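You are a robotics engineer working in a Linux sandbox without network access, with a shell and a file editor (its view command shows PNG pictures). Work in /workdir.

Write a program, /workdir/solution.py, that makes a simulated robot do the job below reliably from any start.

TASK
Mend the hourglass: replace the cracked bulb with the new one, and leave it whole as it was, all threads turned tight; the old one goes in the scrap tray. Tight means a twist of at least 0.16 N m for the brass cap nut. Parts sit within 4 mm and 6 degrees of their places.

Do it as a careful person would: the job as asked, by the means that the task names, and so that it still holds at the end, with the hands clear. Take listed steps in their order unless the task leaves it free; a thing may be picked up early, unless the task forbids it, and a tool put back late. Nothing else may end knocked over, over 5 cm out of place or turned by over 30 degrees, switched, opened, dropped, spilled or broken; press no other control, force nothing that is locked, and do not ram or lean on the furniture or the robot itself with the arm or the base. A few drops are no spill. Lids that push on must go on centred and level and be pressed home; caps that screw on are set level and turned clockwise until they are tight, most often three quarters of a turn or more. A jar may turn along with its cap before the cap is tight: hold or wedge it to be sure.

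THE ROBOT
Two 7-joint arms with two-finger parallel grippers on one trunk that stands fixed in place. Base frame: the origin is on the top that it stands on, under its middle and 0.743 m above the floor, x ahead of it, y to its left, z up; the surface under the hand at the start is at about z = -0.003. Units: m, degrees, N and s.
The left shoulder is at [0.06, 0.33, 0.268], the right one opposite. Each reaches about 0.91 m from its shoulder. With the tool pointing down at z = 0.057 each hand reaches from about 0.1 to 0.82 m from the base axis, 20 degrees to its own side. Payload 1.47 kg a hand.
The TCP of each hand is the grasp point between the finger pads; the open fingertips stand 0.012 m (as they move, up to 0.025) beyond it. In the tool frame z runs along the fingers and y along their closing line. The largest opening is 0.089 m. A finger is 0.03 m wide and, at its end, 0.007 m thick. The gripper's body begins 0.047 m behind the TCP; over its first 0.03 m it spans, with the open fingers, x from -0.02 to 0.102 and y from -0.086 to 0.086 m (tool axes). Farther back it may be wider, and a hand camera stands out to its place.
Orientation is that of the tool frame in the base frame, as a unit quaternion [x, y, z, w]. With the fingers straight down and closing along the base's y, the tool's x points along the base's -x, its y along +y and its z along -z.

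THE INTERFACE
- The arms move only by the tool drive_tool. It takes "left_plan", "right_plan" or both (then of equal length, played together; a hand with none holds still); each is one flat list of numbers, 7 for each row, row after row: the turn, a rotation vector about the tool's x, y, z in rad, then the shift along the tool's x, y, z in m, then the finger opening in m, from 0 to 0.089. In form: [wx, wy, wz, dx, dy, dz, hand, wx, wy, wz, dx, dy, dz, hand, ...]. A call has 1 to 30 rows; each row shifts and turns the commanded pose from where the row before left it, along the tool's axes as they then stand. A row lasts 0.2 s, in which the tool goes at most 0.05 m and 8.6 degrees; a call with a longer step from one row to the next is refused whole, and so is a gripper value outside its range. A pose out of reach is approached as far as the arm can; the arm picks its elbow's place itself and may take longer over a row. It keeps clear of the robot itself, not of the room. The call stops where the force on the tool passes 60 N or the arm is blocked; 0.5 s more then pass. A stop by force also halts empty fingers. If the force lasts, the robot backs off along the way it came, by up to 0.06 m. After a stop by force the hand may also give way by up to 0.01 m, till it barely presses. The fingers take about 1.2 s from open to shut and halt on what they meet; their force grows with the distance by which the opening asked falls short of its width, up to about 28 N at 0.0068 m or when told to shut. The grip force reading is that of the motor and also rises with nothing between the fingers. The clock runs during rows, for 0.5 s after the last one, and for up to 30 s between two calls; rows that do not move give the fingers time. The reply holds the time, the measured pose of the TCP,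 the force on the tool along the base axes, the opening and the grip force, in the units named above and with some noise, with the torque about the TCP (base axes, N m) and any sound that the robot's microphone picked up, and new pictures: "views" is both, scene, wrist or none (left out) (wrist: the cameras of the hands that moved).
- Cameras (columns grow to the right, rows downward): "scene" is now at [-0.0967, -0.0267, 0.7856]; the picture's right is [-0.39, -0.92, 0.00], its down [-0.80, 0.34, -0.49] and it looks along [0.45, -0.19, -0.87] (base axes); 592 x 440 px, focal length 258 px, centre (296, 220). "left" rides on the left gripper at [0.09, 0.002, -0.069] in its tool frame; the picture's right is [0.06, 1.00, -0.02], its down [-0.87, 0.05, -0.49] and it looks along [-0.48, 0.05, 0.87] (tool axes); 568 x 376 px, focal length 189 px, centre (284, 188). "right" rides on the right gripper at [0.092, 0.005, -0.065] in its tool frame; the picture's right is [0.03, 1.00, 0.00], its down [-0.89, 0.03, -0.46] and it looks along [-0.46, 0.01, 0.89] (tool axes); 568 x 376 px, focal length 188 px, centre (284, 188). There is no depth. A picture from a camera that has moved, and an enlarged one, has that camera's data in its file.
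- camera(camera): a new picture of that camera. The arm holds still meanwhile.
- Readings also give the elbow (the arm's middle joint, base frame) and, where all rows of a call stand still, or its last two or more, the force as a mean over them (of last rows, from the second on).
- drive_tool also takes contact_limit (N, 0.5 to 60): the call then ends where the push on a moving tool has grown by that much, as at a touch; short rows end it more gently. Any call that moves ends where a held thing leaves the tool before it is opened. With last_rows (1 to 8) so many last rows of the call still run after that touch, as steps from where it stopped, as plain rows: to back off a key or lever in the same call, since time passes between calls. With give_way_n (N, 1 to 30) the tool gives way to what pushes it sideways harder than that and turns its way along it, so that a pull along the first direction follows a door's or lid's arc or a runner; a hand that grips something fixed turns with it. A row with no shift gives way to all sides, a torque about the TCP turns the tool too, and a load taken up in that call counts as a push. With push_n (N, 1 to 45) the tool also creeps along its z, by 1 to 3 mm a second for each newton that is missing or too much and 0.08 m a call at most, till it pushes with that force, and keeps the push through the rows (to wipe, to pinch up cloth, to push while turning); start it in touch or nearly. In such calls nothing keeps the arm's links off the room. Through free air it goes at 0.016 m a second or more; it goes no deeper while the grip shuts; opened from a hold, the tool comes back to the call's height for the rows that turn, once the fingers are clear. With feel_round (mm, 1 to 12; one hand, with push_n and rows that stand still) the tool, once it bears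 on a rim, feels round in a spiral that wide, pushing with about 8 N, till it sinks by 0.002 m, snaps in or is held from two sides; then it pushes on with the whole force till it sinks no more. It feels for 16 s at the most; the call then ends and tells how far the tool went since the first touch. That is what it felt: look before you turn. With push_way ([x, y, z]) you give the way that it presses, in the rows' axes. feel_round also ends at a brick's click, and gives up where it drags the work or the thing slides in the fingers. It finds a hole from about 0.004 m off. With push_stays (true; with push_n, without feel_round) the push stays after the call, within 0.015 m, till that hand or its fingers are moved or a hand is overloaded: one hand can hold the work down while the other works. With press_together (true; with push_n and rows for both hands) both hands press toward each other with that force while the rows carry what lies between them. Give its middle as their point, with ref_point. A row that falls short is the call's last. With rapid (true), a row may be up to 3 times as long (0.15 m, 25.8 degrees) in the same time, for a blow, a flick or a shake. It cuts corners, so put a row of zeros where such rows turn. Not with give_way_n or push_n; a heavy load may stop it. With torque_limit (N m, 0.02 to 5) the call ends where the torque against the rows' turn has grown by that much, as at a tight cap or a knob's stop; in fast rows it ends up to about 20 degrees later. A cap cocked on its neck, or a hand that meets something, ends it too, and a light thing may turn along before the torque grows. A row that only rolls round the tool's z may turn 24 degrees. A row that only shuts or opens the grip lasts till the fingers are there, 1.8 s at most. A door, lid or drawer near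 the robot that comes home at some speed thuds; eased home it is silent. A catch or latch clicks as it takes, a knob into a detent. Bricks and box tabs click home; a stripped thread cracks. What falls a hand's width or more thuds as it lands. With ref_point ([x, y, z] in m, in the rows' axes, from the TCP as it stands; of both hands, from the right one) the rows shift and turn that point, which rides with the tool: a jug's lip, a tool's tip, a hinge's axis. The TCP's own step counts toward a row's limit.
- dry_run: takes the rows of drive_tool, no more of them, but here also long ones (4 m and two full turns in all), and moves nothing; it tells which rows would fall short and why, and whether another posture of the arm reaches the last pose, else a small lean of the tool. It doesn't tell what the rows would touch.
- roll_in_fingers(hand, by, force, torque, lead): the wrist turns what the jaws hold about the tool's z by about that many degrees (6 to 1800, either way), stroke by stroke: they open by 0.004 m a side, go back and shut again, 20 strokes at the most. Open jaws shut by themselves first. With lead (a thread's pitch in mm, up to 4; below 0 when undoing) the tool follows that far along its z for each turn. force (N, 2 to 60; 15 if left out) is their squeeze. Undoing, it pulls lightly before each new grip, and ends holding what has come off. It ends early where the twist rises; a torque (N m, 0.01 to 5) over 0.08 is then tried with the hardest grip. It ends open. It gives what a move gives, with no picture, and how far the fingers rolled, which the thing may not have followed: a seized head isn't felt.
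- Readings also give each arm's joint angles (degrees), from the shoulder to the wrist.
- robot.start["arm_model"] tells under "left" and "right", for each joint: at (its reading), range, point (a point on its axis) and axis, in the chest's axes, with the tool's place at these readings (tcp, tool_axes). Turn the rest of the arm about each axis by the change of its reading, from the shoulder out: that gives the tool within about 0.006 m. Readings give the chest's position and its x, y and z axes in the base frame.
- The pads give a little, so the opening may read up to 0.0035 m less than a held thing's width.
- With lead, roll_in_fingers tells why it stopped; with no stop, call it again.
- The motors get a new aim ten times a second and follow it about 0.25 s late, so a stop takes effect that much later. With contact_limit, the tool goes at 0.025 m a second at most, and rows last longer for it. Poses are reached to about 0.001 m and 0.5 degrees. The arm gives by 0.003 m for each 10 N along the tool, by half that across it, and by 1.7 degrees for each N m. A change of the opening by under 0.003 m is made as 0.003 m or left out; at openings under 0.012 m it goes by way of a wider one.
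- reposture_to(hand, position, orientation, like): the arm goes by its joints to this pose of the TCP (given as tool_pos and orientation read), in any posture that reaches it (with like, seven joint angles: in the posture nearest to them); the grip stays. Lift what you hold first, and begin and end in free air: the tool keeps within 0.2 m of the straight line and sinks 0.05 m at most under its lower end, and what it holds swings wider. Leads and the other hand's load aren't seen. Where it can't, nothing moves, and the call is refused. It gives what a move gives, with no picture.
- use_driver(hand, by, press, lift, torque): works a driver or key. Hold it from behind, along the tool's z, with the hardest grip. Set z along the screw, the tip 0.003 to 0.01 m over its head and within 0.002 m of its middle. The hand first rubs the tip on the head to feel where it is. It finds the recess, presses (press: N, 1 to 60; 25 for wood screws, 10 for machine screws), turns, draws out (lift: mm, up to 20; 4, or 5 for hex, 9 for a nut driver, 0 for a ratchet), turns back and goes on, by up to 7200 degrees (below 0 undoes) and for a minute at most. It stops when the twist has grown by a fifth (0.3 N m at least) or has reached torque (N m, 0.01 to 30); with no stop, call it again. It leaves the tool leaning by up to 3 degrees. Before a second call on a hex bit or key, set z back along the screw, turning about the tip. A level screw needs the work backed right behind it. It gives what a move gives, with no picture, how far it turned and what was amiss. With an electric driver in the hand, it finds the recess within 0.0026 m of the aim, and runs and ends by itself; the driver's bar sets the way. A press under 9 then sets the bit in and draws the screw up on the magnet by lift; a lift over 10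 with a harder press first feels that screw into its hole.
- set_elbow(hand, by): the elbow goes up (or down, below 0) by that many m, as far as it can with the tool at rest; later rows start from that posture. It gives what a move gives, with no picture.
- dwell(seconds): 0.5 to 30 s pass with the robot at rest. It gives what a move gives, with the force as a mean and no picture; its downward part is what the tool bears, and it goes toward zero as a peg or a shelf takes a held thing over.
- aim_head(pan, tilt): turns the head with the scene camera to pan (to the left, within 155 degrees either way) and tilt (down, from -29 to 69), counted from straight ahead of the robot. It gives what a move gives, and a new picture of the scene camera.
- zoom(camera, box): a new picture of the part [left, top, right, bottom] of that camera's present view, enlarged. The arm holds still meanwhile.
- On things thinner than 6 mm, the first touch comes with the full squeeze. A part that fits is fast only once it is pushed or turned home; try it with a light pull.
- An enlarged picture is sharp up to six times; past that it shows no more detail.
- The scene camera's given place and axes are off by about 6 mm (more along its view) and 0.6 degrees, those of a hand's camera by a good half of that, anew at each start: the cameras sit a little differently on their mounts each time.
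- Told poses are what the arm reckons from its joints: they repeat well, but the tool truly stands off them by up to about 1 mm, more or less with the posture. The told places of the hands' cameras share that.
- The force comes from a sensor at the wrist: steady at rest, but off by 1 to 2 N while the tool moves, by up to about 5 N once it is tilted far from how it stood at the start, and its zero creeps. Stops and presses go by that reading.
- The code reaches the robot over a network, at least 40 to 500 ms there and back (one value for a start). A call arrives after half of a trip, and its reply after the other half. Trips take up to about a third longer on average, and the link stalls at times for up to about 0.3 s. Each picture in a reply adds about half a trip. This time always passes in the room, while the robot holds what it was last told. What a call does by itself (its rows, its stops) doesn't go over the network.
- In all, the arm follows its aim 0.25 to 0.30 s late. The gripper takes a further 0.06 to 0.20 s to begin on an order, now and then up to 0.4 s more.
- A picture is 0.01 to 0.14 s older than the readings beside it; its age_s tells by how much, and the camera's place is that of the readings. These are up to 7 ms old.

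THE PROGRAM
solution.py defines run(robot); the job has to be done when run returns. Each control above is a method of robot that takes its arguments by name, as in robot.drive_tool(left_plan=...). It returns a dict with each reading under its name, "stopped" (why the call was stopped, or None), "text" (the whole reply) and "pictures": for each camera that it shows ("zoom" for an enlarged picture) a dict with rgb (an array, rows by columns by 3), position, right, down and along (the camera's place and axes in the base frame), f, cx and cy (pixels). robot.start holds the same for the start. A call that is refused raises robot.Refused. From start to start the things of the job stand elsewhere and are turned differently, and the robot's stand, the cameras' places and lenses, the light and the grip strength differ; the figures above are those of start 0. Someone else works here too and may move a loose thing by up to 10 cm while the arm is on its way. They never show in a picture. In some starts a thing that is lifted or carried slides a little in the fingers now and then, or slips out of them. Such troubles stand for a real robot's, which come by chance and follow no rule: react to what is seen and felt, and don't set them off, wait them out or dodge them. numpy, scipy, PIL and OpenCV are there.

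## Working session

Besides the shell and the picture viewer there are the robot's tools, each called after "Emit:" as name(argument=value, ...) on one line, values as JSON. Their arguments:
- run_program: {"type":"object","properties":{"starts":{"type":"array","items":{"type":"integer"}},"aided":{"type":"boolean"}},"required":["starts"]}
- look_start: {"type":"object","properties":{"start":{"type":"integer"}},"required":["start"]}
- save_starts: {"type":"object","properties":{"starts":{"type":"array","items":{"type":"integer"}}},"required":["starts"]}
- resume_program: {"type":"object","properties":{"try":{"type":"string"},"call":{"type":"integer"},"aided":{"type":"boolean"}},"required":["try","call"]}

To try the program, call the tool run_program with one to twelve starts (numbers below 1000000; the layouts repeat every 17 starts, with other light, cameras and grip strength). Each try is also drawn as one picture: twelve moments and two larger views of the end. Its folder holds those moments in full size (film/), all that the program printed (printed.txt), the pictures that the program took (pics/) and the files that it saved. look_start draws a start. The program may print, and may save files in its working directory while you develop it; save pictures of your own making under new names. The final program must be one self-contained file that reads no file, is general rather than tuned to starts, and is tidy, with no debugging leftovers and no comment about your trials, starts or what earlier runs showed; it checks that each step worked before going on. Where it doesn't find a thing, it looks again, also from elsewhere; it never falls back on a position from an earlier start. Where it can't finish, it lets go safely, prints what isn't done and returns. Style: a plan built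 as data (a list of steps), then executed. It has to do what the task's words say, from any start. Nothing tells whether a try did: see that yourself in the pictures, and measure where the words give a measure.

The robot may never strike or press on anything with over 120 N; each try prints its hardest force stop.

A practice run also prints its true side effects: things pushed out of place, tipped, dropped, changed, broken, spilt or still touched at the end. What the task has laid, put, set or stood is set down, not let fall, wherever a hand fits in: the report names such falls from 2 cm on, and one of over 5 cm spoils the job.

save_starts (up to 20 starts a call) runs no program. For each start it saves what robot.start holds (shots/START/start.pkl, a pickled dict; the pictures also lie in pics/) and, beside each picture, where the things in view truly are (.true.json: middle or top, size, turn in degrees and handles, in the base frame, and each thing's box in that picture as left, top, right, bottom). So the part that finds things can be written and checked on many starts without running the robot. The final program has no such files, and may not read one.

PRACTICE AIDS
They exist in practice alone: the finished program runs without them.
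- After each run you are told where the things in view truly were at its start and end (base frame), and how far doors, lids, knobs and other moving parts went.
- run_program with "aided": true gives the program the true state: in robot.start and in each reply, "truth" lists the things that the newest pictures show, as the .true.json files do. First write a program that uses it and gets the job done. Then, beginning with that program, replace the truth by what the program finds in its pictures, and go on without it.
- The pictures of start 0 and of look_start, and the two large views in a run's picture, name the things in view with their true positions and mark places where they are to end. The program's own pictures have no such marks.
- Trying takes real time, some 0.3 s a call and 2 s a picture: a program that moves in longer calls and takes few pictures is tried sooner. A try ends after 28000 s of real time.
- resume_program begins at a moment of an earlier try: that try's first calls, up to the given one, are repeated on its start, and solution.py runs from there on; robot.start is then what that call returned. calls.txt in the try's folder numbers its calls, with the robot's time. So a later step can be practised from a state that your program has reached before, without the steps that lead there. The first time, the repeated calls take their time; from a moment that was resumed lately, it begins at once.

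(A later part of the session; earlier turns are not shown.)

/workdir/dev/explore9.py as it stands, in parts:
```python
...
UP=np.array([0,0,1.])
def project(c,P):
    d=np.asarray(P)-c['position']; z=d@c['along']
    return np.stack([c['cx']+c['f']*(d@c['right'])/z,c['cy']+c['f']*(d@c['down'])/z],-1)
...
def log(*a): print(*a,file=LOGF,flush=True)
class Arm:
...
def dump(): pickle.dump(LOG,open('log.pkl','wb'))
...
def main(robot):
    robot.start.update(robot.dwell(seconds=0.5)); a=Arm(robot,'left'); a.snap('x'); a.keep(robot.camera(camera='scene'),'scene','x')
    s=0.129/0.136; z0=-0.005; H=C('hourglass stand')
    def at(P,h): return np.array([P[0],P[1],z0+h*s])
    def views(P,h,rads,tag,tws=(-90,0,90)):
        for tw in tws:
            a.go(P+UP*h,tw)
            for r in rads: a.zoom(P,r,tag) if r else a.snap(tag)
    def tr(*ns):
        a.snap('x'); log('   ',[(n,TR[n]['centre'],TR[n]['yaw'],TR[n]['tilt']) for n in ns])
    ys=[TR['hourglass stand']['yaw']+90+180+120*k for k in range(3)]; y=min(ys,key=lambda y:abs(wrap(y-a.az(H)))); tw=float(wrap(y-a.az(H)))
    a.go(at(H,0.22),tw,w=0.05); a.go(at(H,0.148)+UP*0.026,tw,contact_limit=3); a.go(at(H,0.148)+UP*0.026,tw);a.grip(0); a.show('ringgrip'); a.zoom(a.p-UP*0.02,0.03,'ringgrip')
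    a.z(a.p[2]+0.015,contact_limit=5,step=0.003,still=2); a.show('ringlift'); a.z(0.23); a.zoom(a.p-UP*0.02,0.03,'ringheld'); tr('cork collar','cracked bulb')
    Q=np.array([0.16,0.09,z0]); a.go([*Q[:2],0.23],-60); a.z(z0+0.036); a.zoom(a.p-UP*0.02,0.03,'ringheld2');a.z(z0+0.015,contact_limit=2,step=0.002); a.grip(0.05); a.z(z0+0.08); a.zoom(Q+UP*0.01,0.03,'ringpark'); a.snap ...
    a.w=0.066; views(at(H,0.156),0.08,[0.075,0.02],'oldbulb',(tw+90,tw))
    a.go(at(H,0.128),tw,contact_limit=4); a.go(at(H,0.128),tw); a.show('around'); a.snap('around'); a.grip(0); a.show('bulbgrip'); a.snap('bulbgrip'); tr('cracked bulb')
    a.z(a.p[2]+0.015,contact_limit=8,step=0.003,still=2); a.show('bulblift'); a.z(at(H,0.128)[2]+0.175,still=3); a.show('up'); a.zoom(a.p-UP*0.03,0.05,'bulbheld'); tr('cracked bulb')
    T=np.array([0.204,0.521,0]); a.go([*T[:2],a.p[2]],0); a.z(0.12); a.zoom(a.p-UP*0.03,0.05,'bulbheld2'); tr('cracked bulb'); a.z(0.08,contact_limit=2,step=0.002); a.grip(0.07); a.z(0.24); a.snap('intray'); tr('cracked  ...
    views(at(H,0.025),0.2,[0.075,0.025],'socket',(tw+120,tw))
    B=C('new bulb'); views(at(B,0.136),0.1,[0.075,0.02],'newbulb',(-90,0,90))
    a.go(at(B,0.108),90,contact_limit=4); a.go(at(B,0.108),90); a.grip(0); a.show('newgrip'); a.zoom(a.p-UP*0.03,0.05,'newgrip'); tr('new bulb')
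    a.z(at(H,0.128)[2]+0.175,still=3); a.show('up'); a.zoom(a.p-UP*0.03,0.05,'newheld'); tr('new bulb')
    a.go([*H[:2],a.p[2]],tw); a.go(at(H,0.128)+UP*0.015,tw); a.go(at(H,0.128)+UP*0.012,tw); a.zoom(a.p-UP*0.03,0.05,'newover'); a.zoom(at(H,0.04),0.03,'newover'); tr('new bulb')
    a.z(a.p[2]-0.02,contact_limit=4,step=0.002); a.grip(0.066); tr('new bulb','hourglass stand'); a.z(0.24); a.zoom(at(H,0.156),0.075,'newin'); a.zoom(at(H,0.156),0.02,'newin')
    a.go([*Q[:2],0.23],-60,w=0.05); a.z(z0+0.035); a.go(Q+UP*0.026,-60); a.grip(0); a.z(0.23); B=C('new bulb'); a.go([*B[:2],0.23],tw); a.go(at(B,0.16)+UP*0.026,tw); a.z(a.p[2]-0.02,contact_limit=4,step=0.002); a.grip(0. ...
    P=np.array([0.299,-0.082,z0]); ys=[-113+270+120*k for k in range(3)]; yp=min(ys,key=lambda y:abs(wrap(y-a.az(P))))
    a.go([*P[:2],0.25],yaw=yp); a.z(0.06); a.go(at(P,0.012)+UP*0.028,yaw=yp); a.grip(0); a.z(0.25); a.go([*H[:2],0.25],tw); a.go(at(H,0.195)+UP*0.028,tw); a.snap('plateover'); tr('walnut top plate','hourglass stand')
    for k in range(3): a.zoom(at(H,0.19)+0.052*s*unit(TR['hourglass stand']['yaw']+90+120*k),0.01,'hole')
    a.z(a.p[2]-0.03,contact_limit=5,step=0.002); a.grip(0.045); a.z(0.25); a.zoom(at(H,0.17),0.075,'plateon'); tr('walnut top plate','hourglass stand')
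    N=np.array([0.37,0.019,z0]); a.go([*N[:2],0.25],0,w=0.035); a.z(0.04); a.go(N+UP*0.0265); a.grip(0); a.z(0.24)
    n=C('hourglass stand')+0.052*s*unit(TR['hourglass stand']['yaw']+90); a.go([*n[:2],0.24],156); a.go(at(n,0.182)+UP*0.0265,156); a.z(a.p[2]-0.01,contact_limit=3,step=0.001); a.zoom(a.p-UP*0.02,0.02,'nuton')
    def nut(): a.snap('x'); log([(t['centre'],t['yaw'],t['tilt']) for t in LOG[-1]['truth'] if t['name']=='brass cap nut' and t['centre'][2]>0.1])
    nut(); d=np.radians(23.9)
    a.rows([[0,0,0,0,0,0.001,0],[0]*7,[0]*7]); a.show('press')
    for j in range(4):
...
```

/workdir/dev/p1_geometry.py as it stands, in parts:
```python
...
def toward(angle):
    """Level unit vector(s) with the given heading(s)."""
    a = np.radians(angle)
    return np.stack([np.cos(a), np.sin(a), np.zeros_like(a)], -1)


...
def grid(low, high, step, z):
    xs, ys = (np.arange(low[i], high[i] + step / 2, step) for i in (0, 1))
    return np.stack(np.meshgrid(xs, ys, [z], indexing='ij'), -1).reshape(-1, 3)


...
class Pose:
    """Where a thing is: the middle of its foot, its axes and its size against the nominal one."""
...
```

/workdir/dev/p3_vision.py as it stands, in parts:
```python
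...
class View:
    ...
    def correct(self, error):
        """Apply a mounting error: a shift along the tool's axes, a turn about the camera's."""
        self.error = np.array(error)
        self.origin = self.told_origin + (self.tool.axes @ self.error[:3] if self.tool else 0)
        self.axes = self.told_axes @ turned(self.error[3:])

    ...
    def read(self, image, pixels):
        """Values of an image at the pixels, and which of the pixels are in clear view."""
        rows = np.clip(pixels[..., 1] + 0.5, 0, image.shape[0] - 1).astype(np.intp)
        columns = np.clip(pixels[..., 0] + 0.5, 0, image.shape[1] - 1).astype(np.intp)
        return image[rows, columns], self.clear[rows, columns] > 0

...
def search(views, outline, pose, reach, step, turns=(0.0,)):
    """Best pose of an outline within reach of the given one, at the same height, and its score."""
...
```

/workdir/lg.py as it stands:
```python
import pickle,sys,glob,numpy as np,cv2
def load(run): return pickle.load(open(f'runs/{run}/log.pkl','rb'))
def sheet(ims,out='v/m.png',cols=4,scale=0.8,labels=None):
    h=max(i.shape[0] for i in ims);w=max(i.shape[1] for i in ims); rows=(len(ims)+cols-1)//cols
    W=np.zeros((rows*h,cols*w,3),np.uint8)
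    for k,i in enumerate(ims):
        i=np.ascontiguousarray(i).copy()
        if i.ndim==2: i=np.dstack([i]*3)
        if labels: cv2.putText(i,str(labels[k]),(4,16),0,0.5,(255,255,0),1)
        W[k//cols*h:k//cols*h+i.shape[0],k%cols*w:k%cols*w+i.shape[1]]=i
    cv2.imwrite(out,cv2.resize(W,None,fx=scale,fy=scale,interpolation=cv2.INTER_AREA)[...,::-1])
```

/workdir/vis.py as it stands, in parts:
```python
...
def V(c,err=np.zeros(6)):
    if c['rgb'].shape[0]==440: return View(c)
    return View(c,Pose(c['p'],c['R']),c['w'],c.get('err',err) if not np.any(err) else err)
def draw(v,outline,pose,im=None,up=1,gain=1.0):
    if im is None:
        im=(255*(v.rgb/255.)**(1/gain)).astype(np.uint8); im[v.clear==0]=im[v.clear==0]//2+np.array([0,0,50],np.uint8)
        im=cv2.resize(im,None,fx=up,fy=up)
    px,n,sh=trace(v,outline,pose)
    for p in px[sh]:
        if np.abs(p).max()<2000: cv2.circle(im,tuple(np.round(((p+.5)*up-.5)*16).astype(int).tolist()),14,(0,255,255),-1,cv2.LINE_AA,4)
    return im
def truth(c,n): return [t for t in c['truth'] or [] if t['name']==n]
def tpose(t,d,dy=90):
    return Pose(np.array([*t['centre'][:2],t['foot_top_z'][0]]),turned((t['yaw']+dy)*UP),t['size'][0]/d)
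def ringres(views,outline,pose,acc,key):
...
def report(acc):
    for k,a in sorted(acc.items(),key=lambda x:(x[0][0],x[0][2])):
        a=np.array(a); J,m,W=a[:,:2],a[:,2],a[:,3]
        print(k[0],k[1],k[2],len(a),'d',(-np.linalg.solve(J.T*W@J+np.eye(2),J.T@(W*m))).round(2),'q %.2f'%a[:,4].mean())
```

```bash
cd /workdir && for s in 26 33 22; do sed -n '/phi/,$p' runs/011_start$s/log.txt | sed 's/the arm would meet the other arm/X/g; s/F \[.*q \[/q [/' | cut -c1-200; done; python3 -c "
from lg import *
L=[c for c in load('011_start26') if c['tag']=='posture']
sheet([c['rgb'] for c in L],cols=4,scale=0.75,labels=[c['tag'] for c in L])"
```

```text
phi 35.41044829085177
[  0 -60 -20 130   0 110   0] [ 0.198 -0.395  0.393]
posture t 24.0 [ 0.1974 -0.3947  0.3937] tw 15.3 [0.028 0.293] q [-1, -60, -20, 130, 0, 110, -1] None {}
over t 29.0 [ 0.2403 -0.138   0.3002] tw 89.7 [-0.004 -0.003] q [23, 6, 48, 100, -5, 76, 93] None {}
    0 d 0.200 dir -80 head 28 ['free', 'free']
    1 d 0.167 dir -48 head 53 [(120, 'X'), (90, 'X')]
    2 d 0.116 dir -76 head 24 [(110, 'X'), (110, 'X')]
[  80.  -35. -100.  115.    0.   90.    0.] [ 0.405 -0.418  0.202]
posture t 34.0 [ 0.4049 -0.4183  0.2014] tw 11.8 [-0.314  0.641] q [80, -36, -100, 115, 0, 90, 1] None {}
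    0 d 0.200 dir -80 head 28 ['free', 'free']
    1 d 0.167 dir -48 head 53 ['free', (-30, 'X')]
    2 d 0.116 dir -76 head 24 [(110, 'X'), (110, 'X')]
[ 105.  -35. -130.  105.    0.   90.    0.] [ 0.426 -0.467  0.133]
posture t 37.9 [ 0.4262 -0.4671  0.1327] tw 10.1 [-0.374  0.615] q [102, -37, -126, 105, -2, 90, 2] None {}
    0 d 0.200 dir -80 head 28 ['free', 'free']
    1 d 0.167 dir -48 head 53 ['free', (-30, 'X')]
    2 d 0.116 dir -76 head 24 [(110, 'X'), (110, 'X')]
[ 125.  -20. -150.   90.    0.   90.    0.] [ 0.499 -0.54   0.245]
posture t 42.3 [ 0.4989 -0.5406  0.2444] tw 2.6 [-0.201  0.278] q [120, -22, -142, 90, -3, 90, 2] None {}
    0 d 0.200 dir -80 head 28 ['free', 'free']
    1 d 0.167 dir -48 head 53 ['free', (-30, 'X')]
    2 d 0.116 dir -76 head 24 [(110, 'X'), (110, 'X')]
[ 145.   20. -160.  105.    0.   90.    0.] [ 0.435 -0.417  0.421]
posture t 47.2 [ 0.4346 -0.4167  0.4207] tw -2.3 [ 0.033 -0.129] q [137, 21, -154, 105, 3, 90, -2] None {}
    0 d 0.200 dir -80 head 28 ['free', 'free']
    1 d 0.167 dir -48 head 53 ['free', (-30, 'X')]
    2 d 0.116 dir -76 head 24 [(110, 'X'), (110, 'X')]
[ 170   35 -170  115    0   90    0] [ 0.378 -0.323  0.441]
posture t 50.9 [ 0.3781 -0.3227  0.4408] tw -2.0 [ 0.166 -0.103] q [161, 36, -165, 115, 4, 90, -4] None {}
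    0 d 0.200 dir -80 head 28 ['free', 'free']
    1 d 0.167 dir -48 head 53 ['free', (-30, 'X')]
    2 d 0.116 dir -76 head 24 [(110, 'X'), (110, 'X')]
phi 17.148731190811908
[  0 -60 -20 130   0 110   0] [ 0.198 -0.395  0.393]
posture t 24.4 [ 0.1976 -0.3945  0.3932] tw 15.5 [0.027 0.295] q [-1, -60, -20, 130, 0, 110, -1] None {}
over t 29.6 [ 0.2839 -0.1741  0.2996] tw 89.7 [-0.005  0.005] q [33, 19, 40, 86, -12, 80, 98] None {}
    1 d 0.203 dir -77 head 31 ['free', 'free']
    2 d 0.135 dir -90 head 12 [(110, 'X'), (110, 'X')]
[  62.  -35. -100.  115.    0.   90.    0.] [ 0.36  -0.522  0.202]
posture t 33.8 [ 0.3603 -0.5222  0.2017] tw 12.4 [-0.099  0.709] q [62, -36, -100, 115, -1, 90, 0] None {}
    1 d 0.203 dir -77 head 31 ['free', 'free']
    2 d 0.135 dir -90 head 12 [(150, 'X'), (100, 'X')]
[  87.  -35. -130.  105.    0.   90.    0.] [ 0.364 -0.575  0.133]
posture t 37.1 [ 0.3649 -0.5748  0.1327] tw 10.0 [-0.167  0.698] q [84, -37, -126, 105, -2, 90, 2] None {}
    1 d 0.203 dir -77 head 31 ['free', 'free']
    2 d 0.135 dir -90 head 12 [(150, 'X'), (30, 'X')]
[ 107.  -20. -150.   90.    0.   90.    0.] [ 0.411 -0.667  0.245]
posture t 40.8 [ 0.4097 -0.6675  0.244 ] tw 2.4 [-0.099  0.329] q [101, -21, -143, 90, -2, 90, 2] None {}
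    1 d 0.203 dir -77 head 31 ['free', 'free']
    2 d 0.135 dir -90 head 12 [(150, 'X'), (30, 'X')]
[ 127.   20. -160.  105.    0.   90.    0.] [ 0.388 -0.53   0.421]
posture t 45.1 [ 0.3887 -0.5294  0.421 ] tw -2.2 [-0.011 -0.134] q [118, 21, -154, 105, 3, 90, -2] None {}
    1 d 0.203 dir -77 head 31 ['free', 'free']
    2 d 0.135 dir -90 head 12 [(150, 'X'), (30, 'X')]
[ 152.   35. -170.  115.    0.   90.    0.] [ 0.365 -0.421  0.441]
posture t 48.1 [ 0.3653 -0.421   0.4409] tw -1.9 [ 0.128 -0.151] q [144, 36, -165, 115, 4, 90, -4] None {}
    1 d 0.203 dir -77 head 31 ['free', 'free']
    2 d 0.135 dir -90 head 12 [(110, 'X'), (110, 'X')]
phi 37.68447469560374
[  0 -60 -20 130   0 110   0] [ 0.198 -0.395  0.393]
posture t 24.6 [ 0.1981 -0.395   0.393 ] tw 15.3 [0.03  0.293] q [-1, -60, -20, 130, 0, 110, -1] None {}
over t 28.6 [ 0.2758 -0.1012  0.3001] tw 90.0 [ 0.001 -0.004] q [16, 1, 47, 105, 0, 75, 90] None {}
    2 d 0.163 dir -72 head 31 [(160, 'X'), (10, 'X')]
[  83.  -35. -100.  115.    0.   90.    0.] [ 0.408 -0.405  0.202]
posture t 32.6 [ 0.4075 -0.4055  0.2014] tw 12.3 [-0.342  0.627] q [82, -36, -100, 115, -1, 90, 0] None {}
    2 d 0.163 dir -72 head 31 ['free', (20, 'X')]
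[ 108.  -35. -130.  105.    0.   90.    0.] [ 0.431 -0.453  0.133]
posture t 34.6 [ 0.4314 -0.453   0.1335] tw 9.7 [-0.397  0.598] q [105, -37, -126, 105, -2, 90, 2] None {}
    2 d 0.163 dir -72 head 31 ['free', (-50, 'X')]
[ 128.  -20. -150.   90.    0.   90.    0.] [ 0.507 -0.523  0.245]
posture t 36.7 [ 0.5066 -0.523   0.245 ] tw 2.5 [-0.208  0.274] q [121, -22, -142, 90, -2, 90, 2] None {}
    2 d 0.163 dir -72 head 31 ['free', (-50, 'X')]
[ 148.   20. -160.  105.    0.   90.    0.] [ 0.438 -0.402  0.421]
posture t 39.2 [ 0.4369 -0.4021  0.4206] tw -2.4 [ 0.037 -0.129] q [138, 21, -153, 105, 3, 90, -3] None {}
    2 d 0.163 dir -72 head 31 ['free', (20, 'X')]
[ 170   35 -170  115    0   90    0] [ 0.378 -0.323  0.441]
posture t 42.0 [ 0.3788 -0.3221  0.4412] tw -2.3 [ 0.162 -0.104] q [161, 36, -165, 115, 4, 90, -4] None {}
    2 d 0.163 dir -72 head 31 ['free', (20, 'X')]
```

View /workdir/v/m.png

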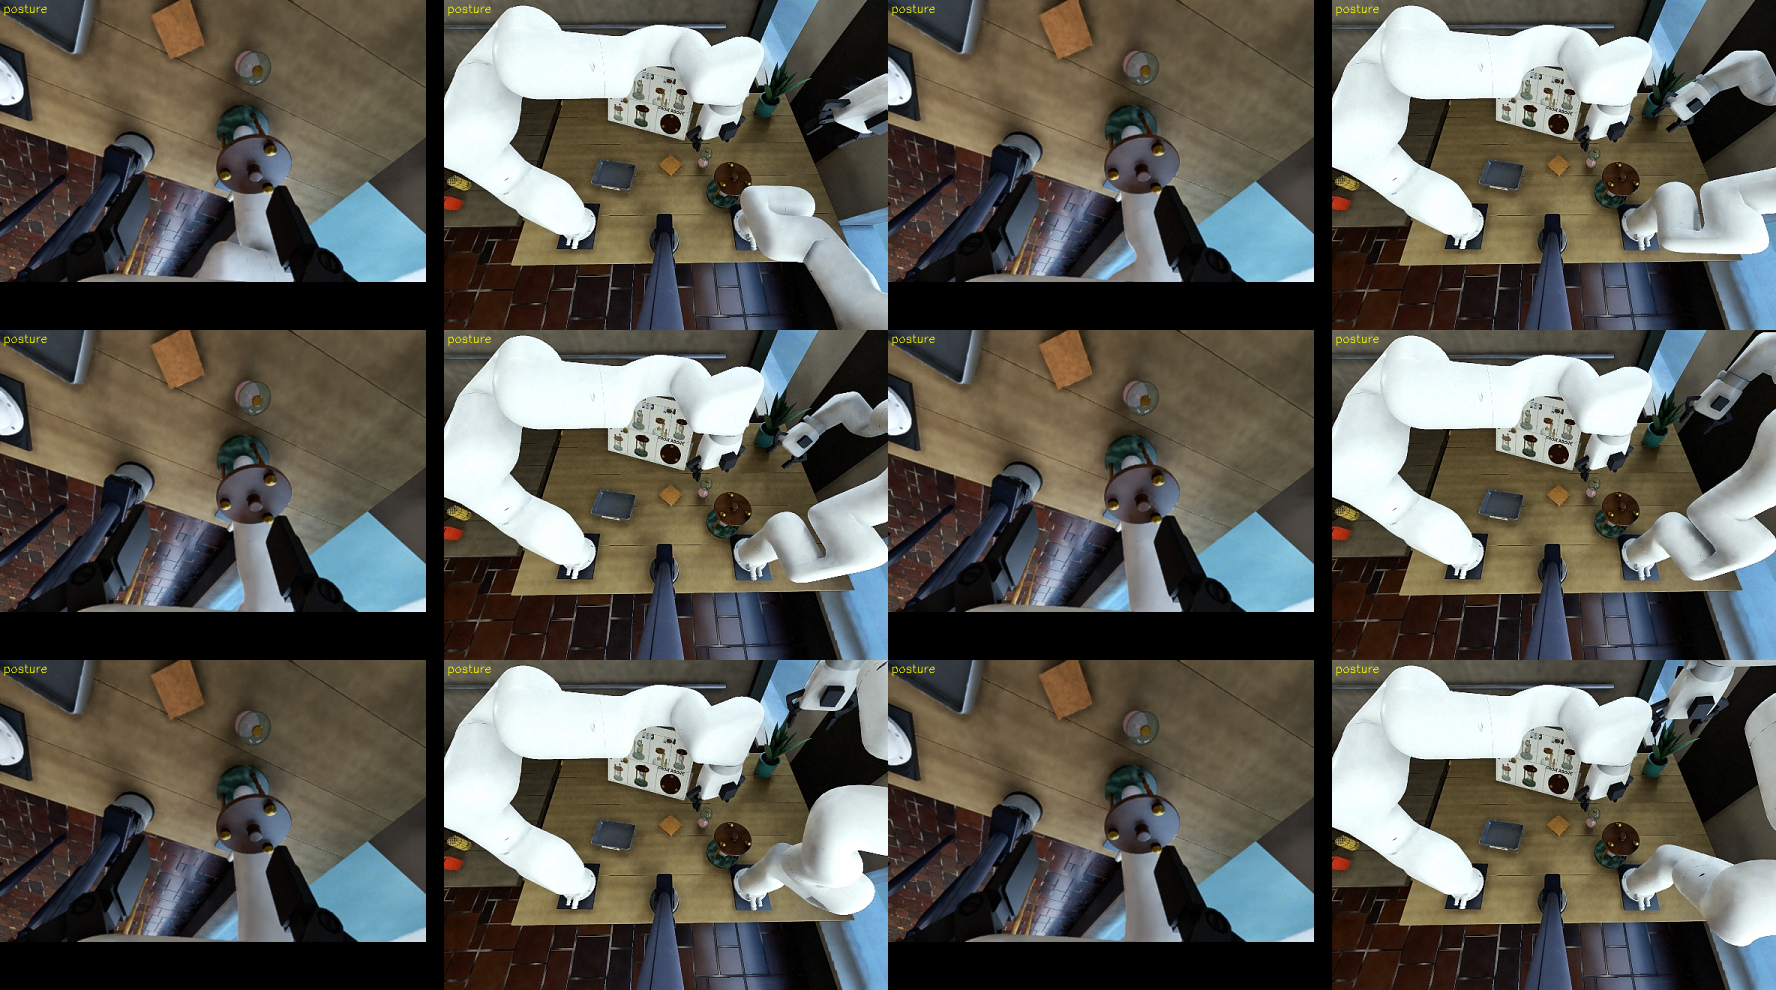

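```bash
cd /workdir
for s in 0 8 10 14; do echo $s; grep -o 'tw [-0-9.]* .*q \[[^]]*\]' runs/008_start$s/log.txt | sed 's/ \[.*q / /' | awk 'NR%7==1' | tr '\n' ';'; echo; done; grep -o 'tw [-0-9.]* .*q \[[^]]*\]' runs/009_start14/log.txt | sed 's/ \[.*q / /' | awk 'NR%3==1' | tr '\n' ';'
```

```text
0
tw -0.1 [-5, -31, -1, 114, 0, 97, 0];tw 156.3 [30, -40, -42, 147, -28, 67, -132];tw -156.1 [-34, -50, 24, 158, 20, 71, 137];tw 156.2 [42, -61, -39, 157, -34, 80, -123];tw 156.2 [22, -64, -39, 157, -35, 82, -121];tw -0.4 [-12, -44, -4, 150, -3, 74, 3];
8
tw -0.0 [-5, -31, 0, 114, 0, 97, 0];tw 156.4 [9, -12, 60, 131, 12, 56, 147];tw -72.0 [51, -24, 20, 147, 10, 56, -80];tw 155.8 [11, -42, 55, 144, 36, 68, 125];tw 155.7 [22, -19, 57, 135, 19, 57, 140];tw 68.0 [26, 15, 25, 140, -14, 26, 78];
10
tw -0.2 [-5, -31, 0, 114, 0, 97, 0];tw 156.1 [52, 15, 4, 101, -1, 64, 157];tw -118.7 [54, 18, 20, 134, -12, 30, -110];tw 156.4 [41, 5, 23, 115, -2, 61, 158];tw 156.2 [62, 23, 2, 91, -1, 67, 157];tw 156.3 [62, 23, 2, 90, -1, 67, 157];
14
tw 0.1 [-6, -31, 0, 114, 0, 97, 0];tw 156.0 [-22, -35, 43, 147, 26, 62, 134];tw -155.8 [48, -44, -13, 160, -10, 64, -147];tw -6.8 [14, 20, 21, 130, -14, 31, 3];tw 156.3 [-16, -37, 50, 145, 31, 65, 130];
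tw 10.3 [0, -33, 33, 154, 20, 56, -6];tw 10.5 [7, -26, 28, 159, 16, 45, -2];tw 10.5 [6, -38, 21, 137, 13, 79, -3];tw 89.6 [-24, -45, 25, 140, 17, 83, 71];tw 10.5 [14, -33, 19, 153, 12, 59, 1];tw 83.8 [-8, -31, 30, 148, 17, 60, 69];tw -131.2 [34, -26, -8, 149, -5, 57, -127];
```

```bash
cd /workdir && cat > sv.py <<'EOF'
from vis import *
import json
RUNS={int(r.split('start')[1]):r[5:] for r in sorted(glob.glob('runs/01[01]_start*'))}
def layout(s):
    seen={}
    for k in (s%17,s%17+17):
        for f in glob.glob(f'shots/{k}/pics/*.true.json'):
            for t in json.load(open(f))['things']: seen[t['name']]=t
    try: seen.update(pickle.load(open(f'runs/{RUNS[s%17+17]}/tr.pkl','rb')))
    except Exception: pass
    return seen
def cen(t): return np.array(t.get('centre',t.get('top')))
EOF
cat > t2.py <<'EOF'
from sv import *
ims=[]
for s in sorted(RUNS)[:8]:
    L=load(RUNS[s]); cs=[c for c in L if c['tag'] in('s0','s0scene')]
    for c in cs[::2]:
        v=V(c); t=np.log(cv2.medianBlur(v.rgb,5).astype(np.float32)+4)
        f=np.dstack([t[...,0]-t[...,1],t[...,2]-t[...,1],t.mean(2)])
        val,ok=v.read(f,v.project(grid((.12,-.3),(.42,.5),.01,-.005))); m=np.median(val[ok],0); print(s,m.round(2),end=' ')
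        d=f-m
        ims+=[v.rgb,np.clip(128+d[...,[0,2,1]]*[400,80,250],0,255).astype(np.uint8)]
sheet(ims[:24],cols=4,scale=.75)
EOF
python3 t2.py
```

```text
17 [ 0.27 -0.24  4.6 ] 17 [ 0.24 -0.32  4.52] 18 [ 0.05 -0.45  4.56] 18 [ 0.29 -0.48  4.49] 19 [ 0.14 -0.35  4.69] 19 [ 0.27 -0.19  4.59] 20 [ 0.16 -0.17  4.59] 20 [ 0.2  -0.18  4.63] 21 [ 0.12 -0.52  4.53] 21 [ 0.03 -0.56  4.47] 22 [ 0.27 -0.16  4.74] 22 [ 0.3  -0.32  4.59] 23 [ 0.21 -0.35  4.58] 23 [ 0.23 -0.34  4.62] 24 [ 0.17 -0.33  4.57] 24 [ 0.1  -0.43  4.54] 
```

View /workdir/v/m.png

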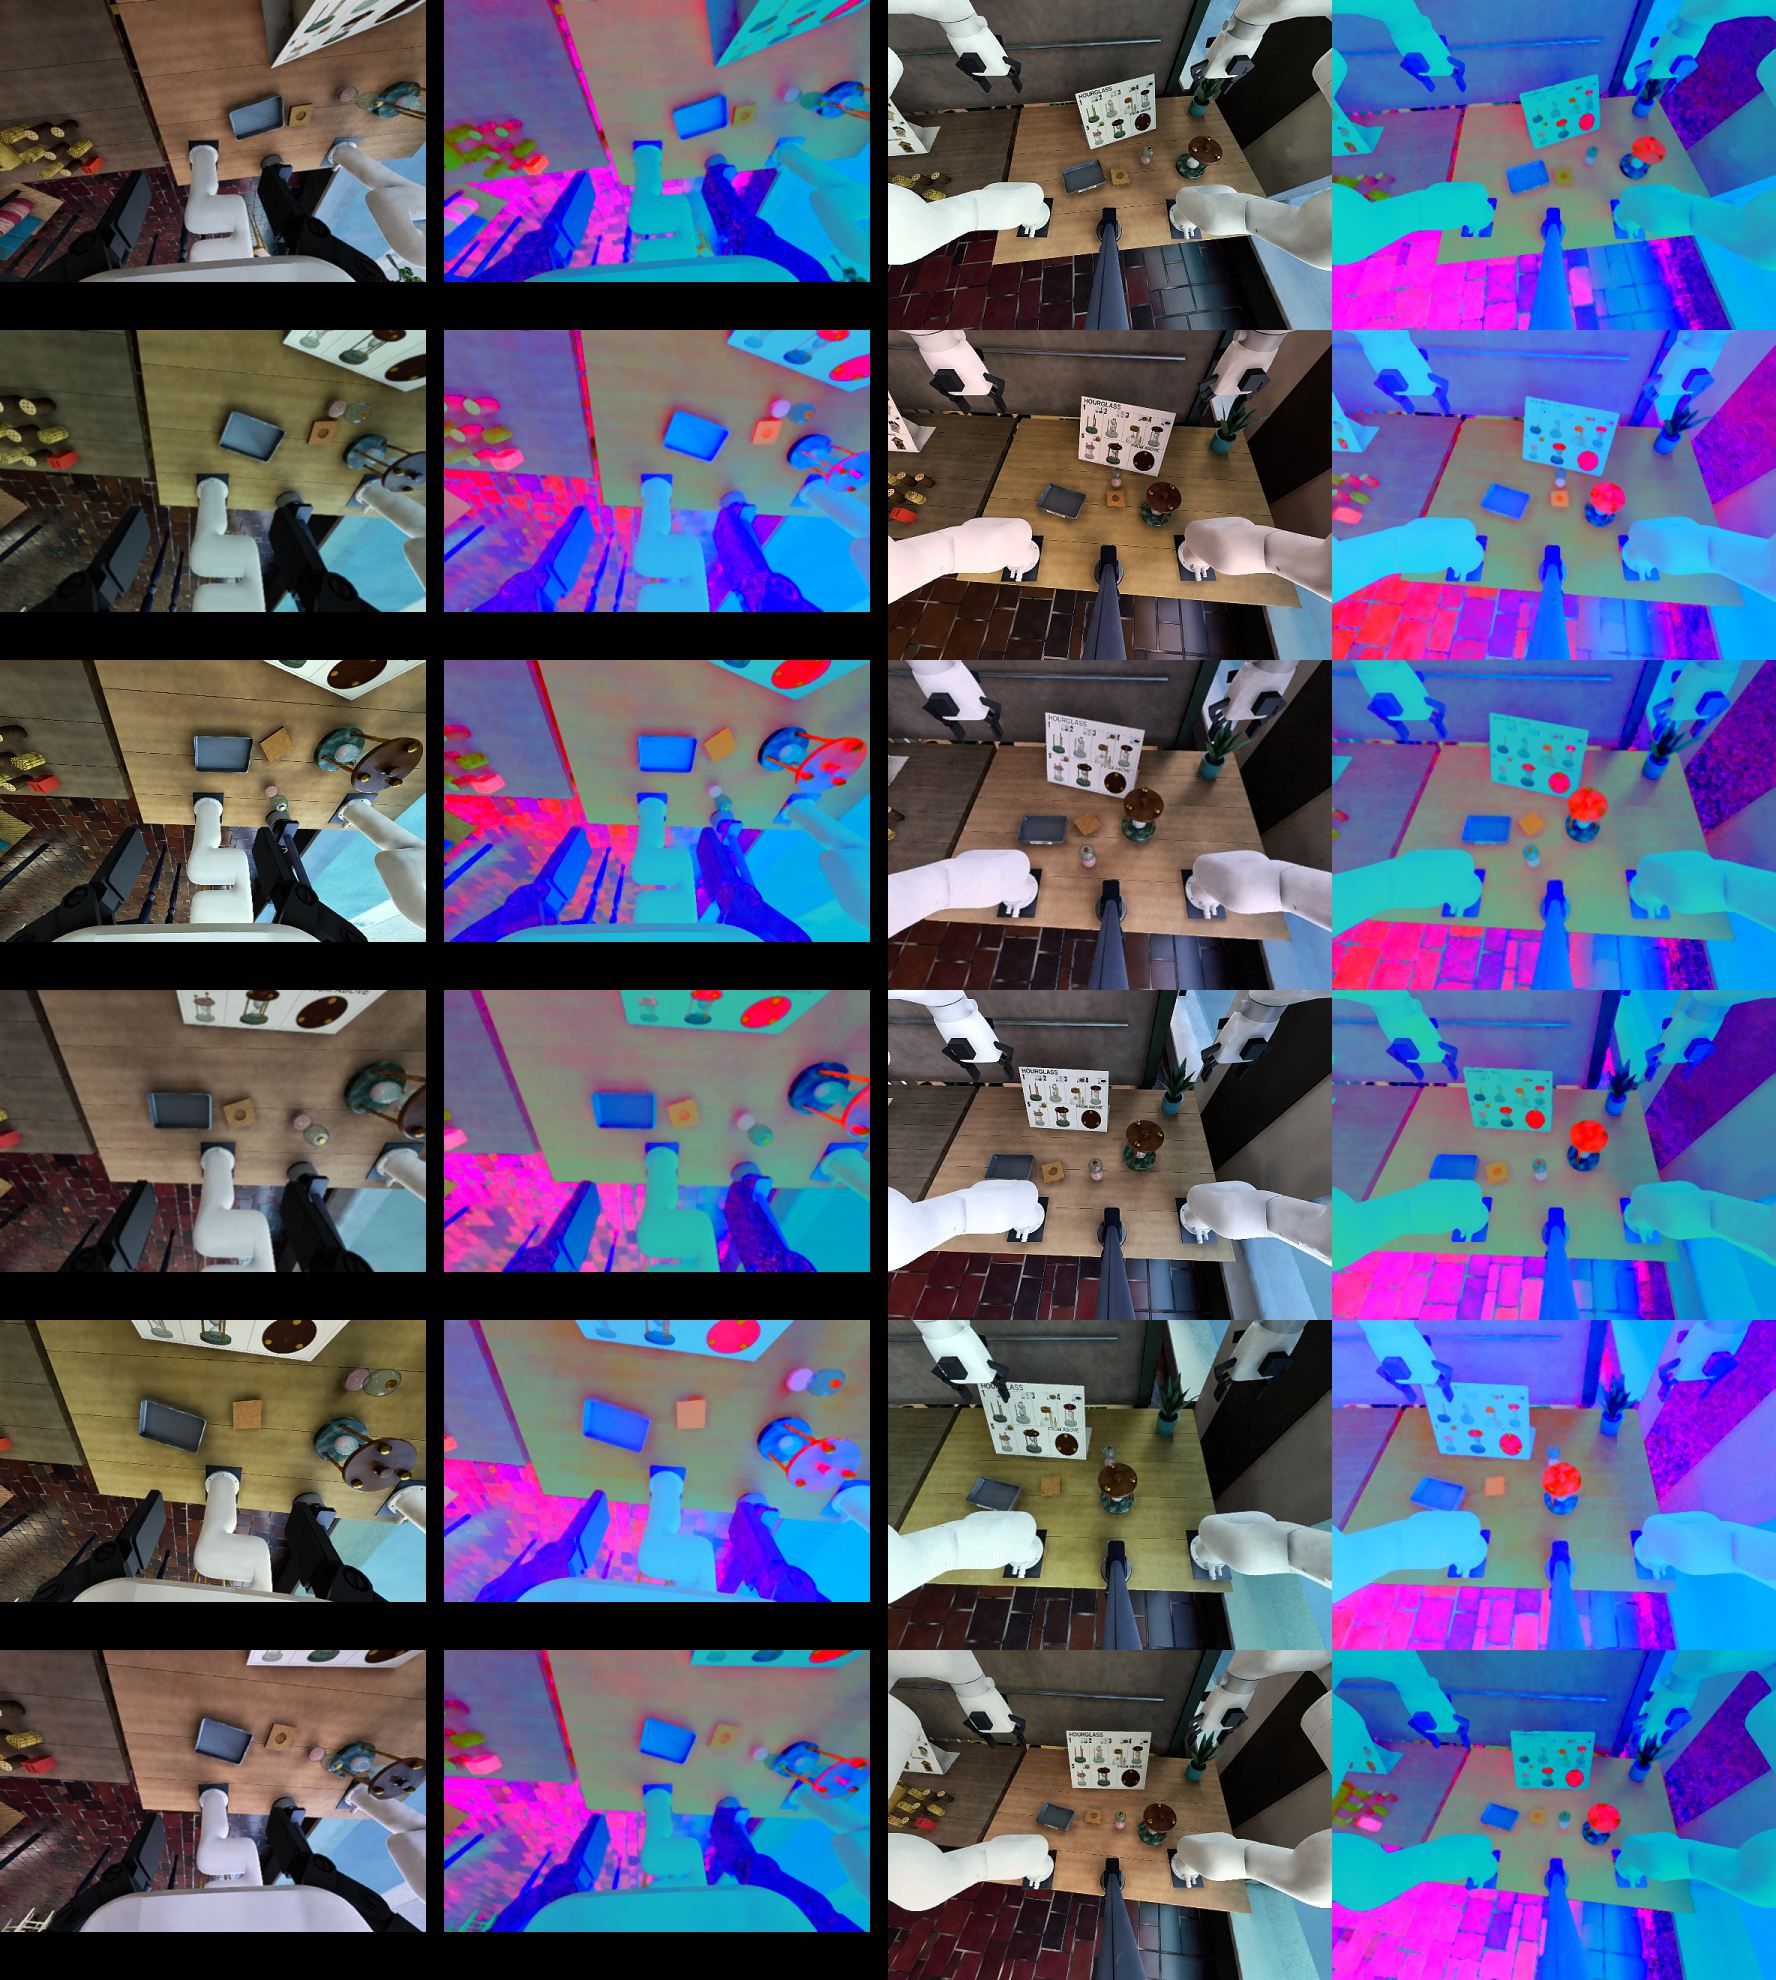

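```bash
cd /workdir && cat > dev/p2_shapes.py <<'EOF'
# ---------------------------------------------------------------- shapes
# An outline is an array of edge bits. A bit is seen as an edge where one of its two faces is
# turned to the camera and the other away; a crease is also seen where both are turned to it.

POINT, TANGENT, FACE_A, FACE_B, CREASE = slice(0, 3), slice(3, 6), slice(6, 9), slice(9, 12), 12


def lathe(profile, count, creases=(), sides=()):
    """Outline of a round thing from its (radius, height) profile in mm, foot first.

    Each inner corner of the profile makes a ring of bits. Each number in sides is a place along
    the profile (1.5 is halfway from corner 1 to corner 2) that gets bits for the flanks.
    """
    profile = np.array(profile, float) * MM
    angles = np.arange(count) * 360 / count
    out, around = toward(angles), toward(angles + 90)
    slants = np.diff(profile, axis=0)
    slants /= np.linalg.norm(slants, axis=1, keepdims=True)

    def facing(i, shift=0.0):
        return slants[i, 1] * toward(angles + shift) - slants[i, 0] * UP

    bits = [np.column_stack([r * out + z * UP, around, facing(i - 1), facing(i),
                             np.full(count, i in creases)])
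            for i, (r, z) in enumerate(profile[1:-1], 1)]
    for side in sides:
        i = int(side)
        r, z = profile[i] + side % 1 * (profile[i + 1] - profile[i])
        bits.append(np.column_stack([r * out + z * UP, slants[i, 0] * out + slants[i, 1] * UP,
                                     facing(i, -180 / count), facing(i, 180 / count), np.zeros(count)]))
    return np.vstack(bits)


def wires(corners, count):
    """Outline of the straight edges through the corners (mm), seen from any side."""
    corners = np.array(corners, float) * MM
    shares = np.linspace(0.1, 0.9, count)
    return np.array([[*(a + share * (b - a)), *(b - a) / np.linalg.norm(b - a), *UP, *-UP, 1]
                     for a, b in zip(corners, corners[1:]) for share in shares])


def oblong(length, width, height, count):
    signs = [(1, 1), (-1, 1), (-1, -1), (1, -1), (1, 1)]
    return wires([(x * length / 2, y * width / 2, height) for x, y in signs], count)


def copies(outline, places):
    return np.vstack([outline + np.pad(place, (0, 10)) for place in np.atleast_2d(places)])


POSTS = 0.052 * toward(np.array([0.0, 120.0, 240.0]))
STAND_RADIUS = 0.068
BASE_TOP, SOCKET_FLOOR, PLATE_SEAT, STUD_TOP = 0.026, 0.020, 0.159, 0.178
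PLATE_HEIGHT, KNOB_TOP, COLLAR_SEAT, BULB_HEIGHT = 0.012, 0.032, 0.127, 0.136

NUT = lathe([(0, 0), (9.8, 0), (9.8, 10.3), (6, 14.5), (3, 16), (0, 16.5)], 40, creases=[2], sides=[1.3, 1.7])
COLLAR = lathe([(9, 0), (18, 0), (18, 11), (8.5, 11), (8.5, 0)], 40, creases=[2, 3])
PLUG = lathe([(0, 128), (7.5, 128), (7.5, 136), (0, 136)], 30, creases=[2])
GLASS = lathe([(0, 0), (15, 0), (23, 10), (26, 25), (23, 40), (14, 53), (4, 64), (14, 75), (23, 88),
               (26, 103), (23, 118), (15, 127), (0, 128)], 30, sides=[2.5, 3.5, 8.5, 9.5])
RIM = lathe([(0, 0), (68, 0), (68, 10), (66.3, 12), (0, 12)], 72, creases=[2, 3])
KNOB = lathe([(8, 18), (12, 22), (12, 29), (9.5, 32), (0, 32)], 24)
HOLES = copies(lathe([(9, 12), (4.7, 12), (3.5, 11), (3.5, 0)], 20, creases=[1, 2]), POSTS)
BASE = lathe([(0, 0), (68, 0), (68, 23), (65, 26), (0, 26)], 60, creases=[3])
SOCKET = lathe([(30, 26), (17, 26), (17, 20)], 30, creases=[1])
STUDS = copies(lathe([(2.7, 171), (2.7, 178), (0, 178)], 16, creases=[1], sides=[0.3, 0.7]), POSTS)
LEDGES = copies(lathe([(4, 157), (6.5, 157), (6.5, 159), (0, 159)], 24, creases=[2]), POSTS)


def fingertip(opening):
    """How far the fingertips stand beyond the TCP."""
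    return float(np.interp(opening, [0.03, 0.04, 0.055, 0.07, 0.089], [0.0246, 0.024, 0.022, 0.0187, 0.0123]))


def finger_blocks(opening):
    """Corners of boxes, in the tool's frame, that enclose the fingers."""
    tip, inner = fingertip(opening), opening / 2
    spans = [((-0.017, 0.017), (inner - 0.001, inner + 0.009), (tip - 0.04, tip + 0.001)),
             ((-0.012, 0.012), (inner + 0.002, inner + 0.017), (tip - 0.05, tip - 0.008)),
             ((-0.017, 0.017), (inner + 0.000, inner + 0.032), (tip - 0.085, tip - 0.042))]
    return [np.array([(x, side * y, z) for x in xs for y in ys for z in zs])
            for xs, ys, zs in spans for side in (-1, 1)]


EOF
cat > cal.py <<'EOF'
from sv import *
TOP=np.vstack([RIM,KNOB,copies(NUT,POSTS+.012*UP)]); CAL={}
for s in (0,8,10,14):
    L=load(f'008_start{s}'); vs=[V(c) for c in L if c['tag']=='top']
    t=[t for c in L[:8] for t in truth(c,'walnut top plate')][0]; p0=tpose(t,0.136); ps=[]
    for v in vs:
        p,sc=search([v],TOP,p0,0.01,0.001); p,sc=fit([v],TOP,p,z=3*MM,yaw=2); ps.append(p)
    A=np.vstack([np.hstack([np.eye(3),-v.tool.axes[:,:2]]) for v in vs]); x=np.linalg.lstsq(A,np.concatenate([p.origin for p in ps]),rcond=None)[0]
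    for v in vs: v.correct([*x[3:],0,0,0,0])
    p,sc=fit(vs,TOP,Pose(x[:3],ps[0].axes,p0.scale),z=5*MM,yaw=2,scale=.03,tilt=.1,mount=(3*MM,3*MM,0,.4,.4,.4))
    e=vs[0].error.copy(); e[2]=p.origin[2]-p0.origin[2]; p.origin[2]=p0.origin[2]
    CAL[s]=(e,p); print(s,e.round(4),p.origin,p.scale,t)
pickle.dump({s:(e,p.origin,p.axes,p.scale) for s,(e,p) in CAL.items()},open('cal.pkl','wb'))
EOF
python3 cal.py; cat > t3.py <<'EOF'
from sv import *
CAL=pickle.load(open('cal.pkl','rb')); e,o,ax,sc=CAL[14]; L=load('009_start14'); z0=o[2]-.159*sc; print(z0); ims=[]; acc={}
def go(idx,outline,name,dz=0,keys=(),show=(0,),dy=90,**kw):
    vs=[V(L[i],e) for i in idx]; t=[t for c in L[idx[0]:] for t in truth(c,name)][0]; p0=tpose(t,1,dy); p0.scale=sc
    p,s=fit(vs,outline,p0,**kw); print(name,'%.2f'%s,((p.origin-p0.origin)*1e3).round(1),'%.1f'%(p.yaw-p0.yaw))
    ringres(vs,outline,p,acc,keys); return vs,p
vs,p=go([27,29,31],PLUG,'new bulb',keys=[('plug',PLUG,0*UP)],z=2*MM)
B=np.vstack([PLUG,GLASS])
ims+=[draw(V(L[i],e),B,p) for i in (26,27,32)]
vs,p=go([22,23,24,25],np.vstack([BASE,SOCKET,LEDGES,STUDS]),'hourglass stand',keys=[('base',BASE,0*UP),('sock',SOCKET,0*UP)],yaw=2)
ims+=[draw(v,np.vstack([BASE,SOCKET,LEDGES,STUDS]),p,gain=1.4) for v in vs[:2]]
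vs,p=go([6],COLLAR,'cork collar',keys=[('col',COLLAR,0*UP)]); ims+=[draw(vs[0],COLLAR,p)]
vs,p=go([3],COLLAR,'cork collar',keys=[('col',COLLAR,0*UP)])
vs,p=go([42],COLLAR,'cork collar',keys=[('col',COLLAR,0*UP)])
vs,p=go([44,46,47,48],np.vstack([RIM,HOLES]),'walnut top plate',keys=[('hole',HOLES[k*40:k*40+40],POSTS[k]) for k in range(3)],yaw=2,z=MM,tilt=1); ims+=[draw(v,np.vstack([RIM,HOLES]),p,gain=1.5) for v in vs[1:3]]
vs,p=go([49],np.vstack([RIM,KNOB,copies(STUDS,-.159*UP)]),'walnut top plate',yaw=2); ims+=[draw(vs[0],np.vstack([RIM,KNOB,copies(STUDS,-.159*UP)]),p,gain=1.3)]
report(acc); sheet(ims,cols=3,scale=1)
EOF
python3 t3.py
```

```text
0 [-0.0013 -0.0012  0.003  -0.5924  0.056  -0.0387] [ 0.31115246 -0.40762612  0.16      ] 1.0208006352030639 {'name': 'walnut top plate', 'centre': [0.311, -0.408, 0.176], 'size': [0.139, 0.139, 0.033], 'yaw': -111.0, 'tilt': 0, 'foot_top_z': [0.16, 0.192]}
8 [-1.700e-03 -4.000e-04  3.000e-03 -4.952e-01 -1.714e-01 -8.450e-02] [ 0.15915982 -0.04107108  0.145     ] 0.967853497734104 {'name': 'walnut top plate', 'centre': [0.159, -0.041, 0.161], 'size': [0.132, 0.132, 0.031], 'yaw': -125.0, 'tilt': 0, 'foot_top_z': [0.145, 0.176]}
10 [ 0.0059 -0.0016 -0.0064  0.1094  0.1731  0.1412] [ 0.3212709  -0.13828671  0.165     ] 1.0619758656591842 {'name': 'walnut top plate', 'centre': [0.321, -0.139, 0.182], 'size': [0.145, 0.145, 0.034], 'yaw': -66.0, 'tilt': 0, 'foot_top_z': [0.165, 0.199]}
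14 [-0.0011 -0.0015  0.0038 -0.3225  0.047   0.0571] [0.31641599 0.16627106 0.146     ] 0.9536540659809023 {'name': 'walnut top plate', 'centre': [0.316, 0.166, 0.161], 'size': [0.129, 0.129, 0.03], 'yaw': -58.0, 'tilt': 0, 'foot_top_z': [0.146, 0.176]}
-0.0056309964909634636
new bulb 0.68 [-0.4  0.7 -2.6] 0.0
hourglass stand 0.31 [ 0.2 -0.2  0. ] -0.1
cork collar 0.80 [-0.1 -0.4  0. ] 0.0
cork collar 0.86 [0.5 0.3 0. ] 0.0
cork collar 0.85 [0.5 0.2 0. ] 0.0
walnut top plate 0.53 [1.  0.3 1.1] -0.0
walnut top plate 0.64 [0.4 0.3 0. ] 0.0
base 68.0 0.0 14 d [-0.04  0.03] q 0.52
base 68.0 23.0 139 d [-0.01  0.54] q 0.49
base 65.0 26.0 176 d [ 0.16 -0.32] q 0.12
col 18.0 0.0 51 d [-0.1   0.02] q 0.77
col 18.0 11.0 106 d [ 0.04 -0.06] q 0.80
col 8.5 11.0 120 d [ 0.19 -0.06] q 0.90
hole 3.5 11.0 112 d [ 0.14 -0.12] q 0.58
hole 4.7 12.0 120 d [0.09 0.09] q 0.64
plug 7.5 128.0 44 d [0.11 0.44] q 0.83
plug 7.5 136.0 90 d [-0.   -0.12] q 0.56
sock 17.0 26.0 120 d [0.2  0.54] q 0.50
```

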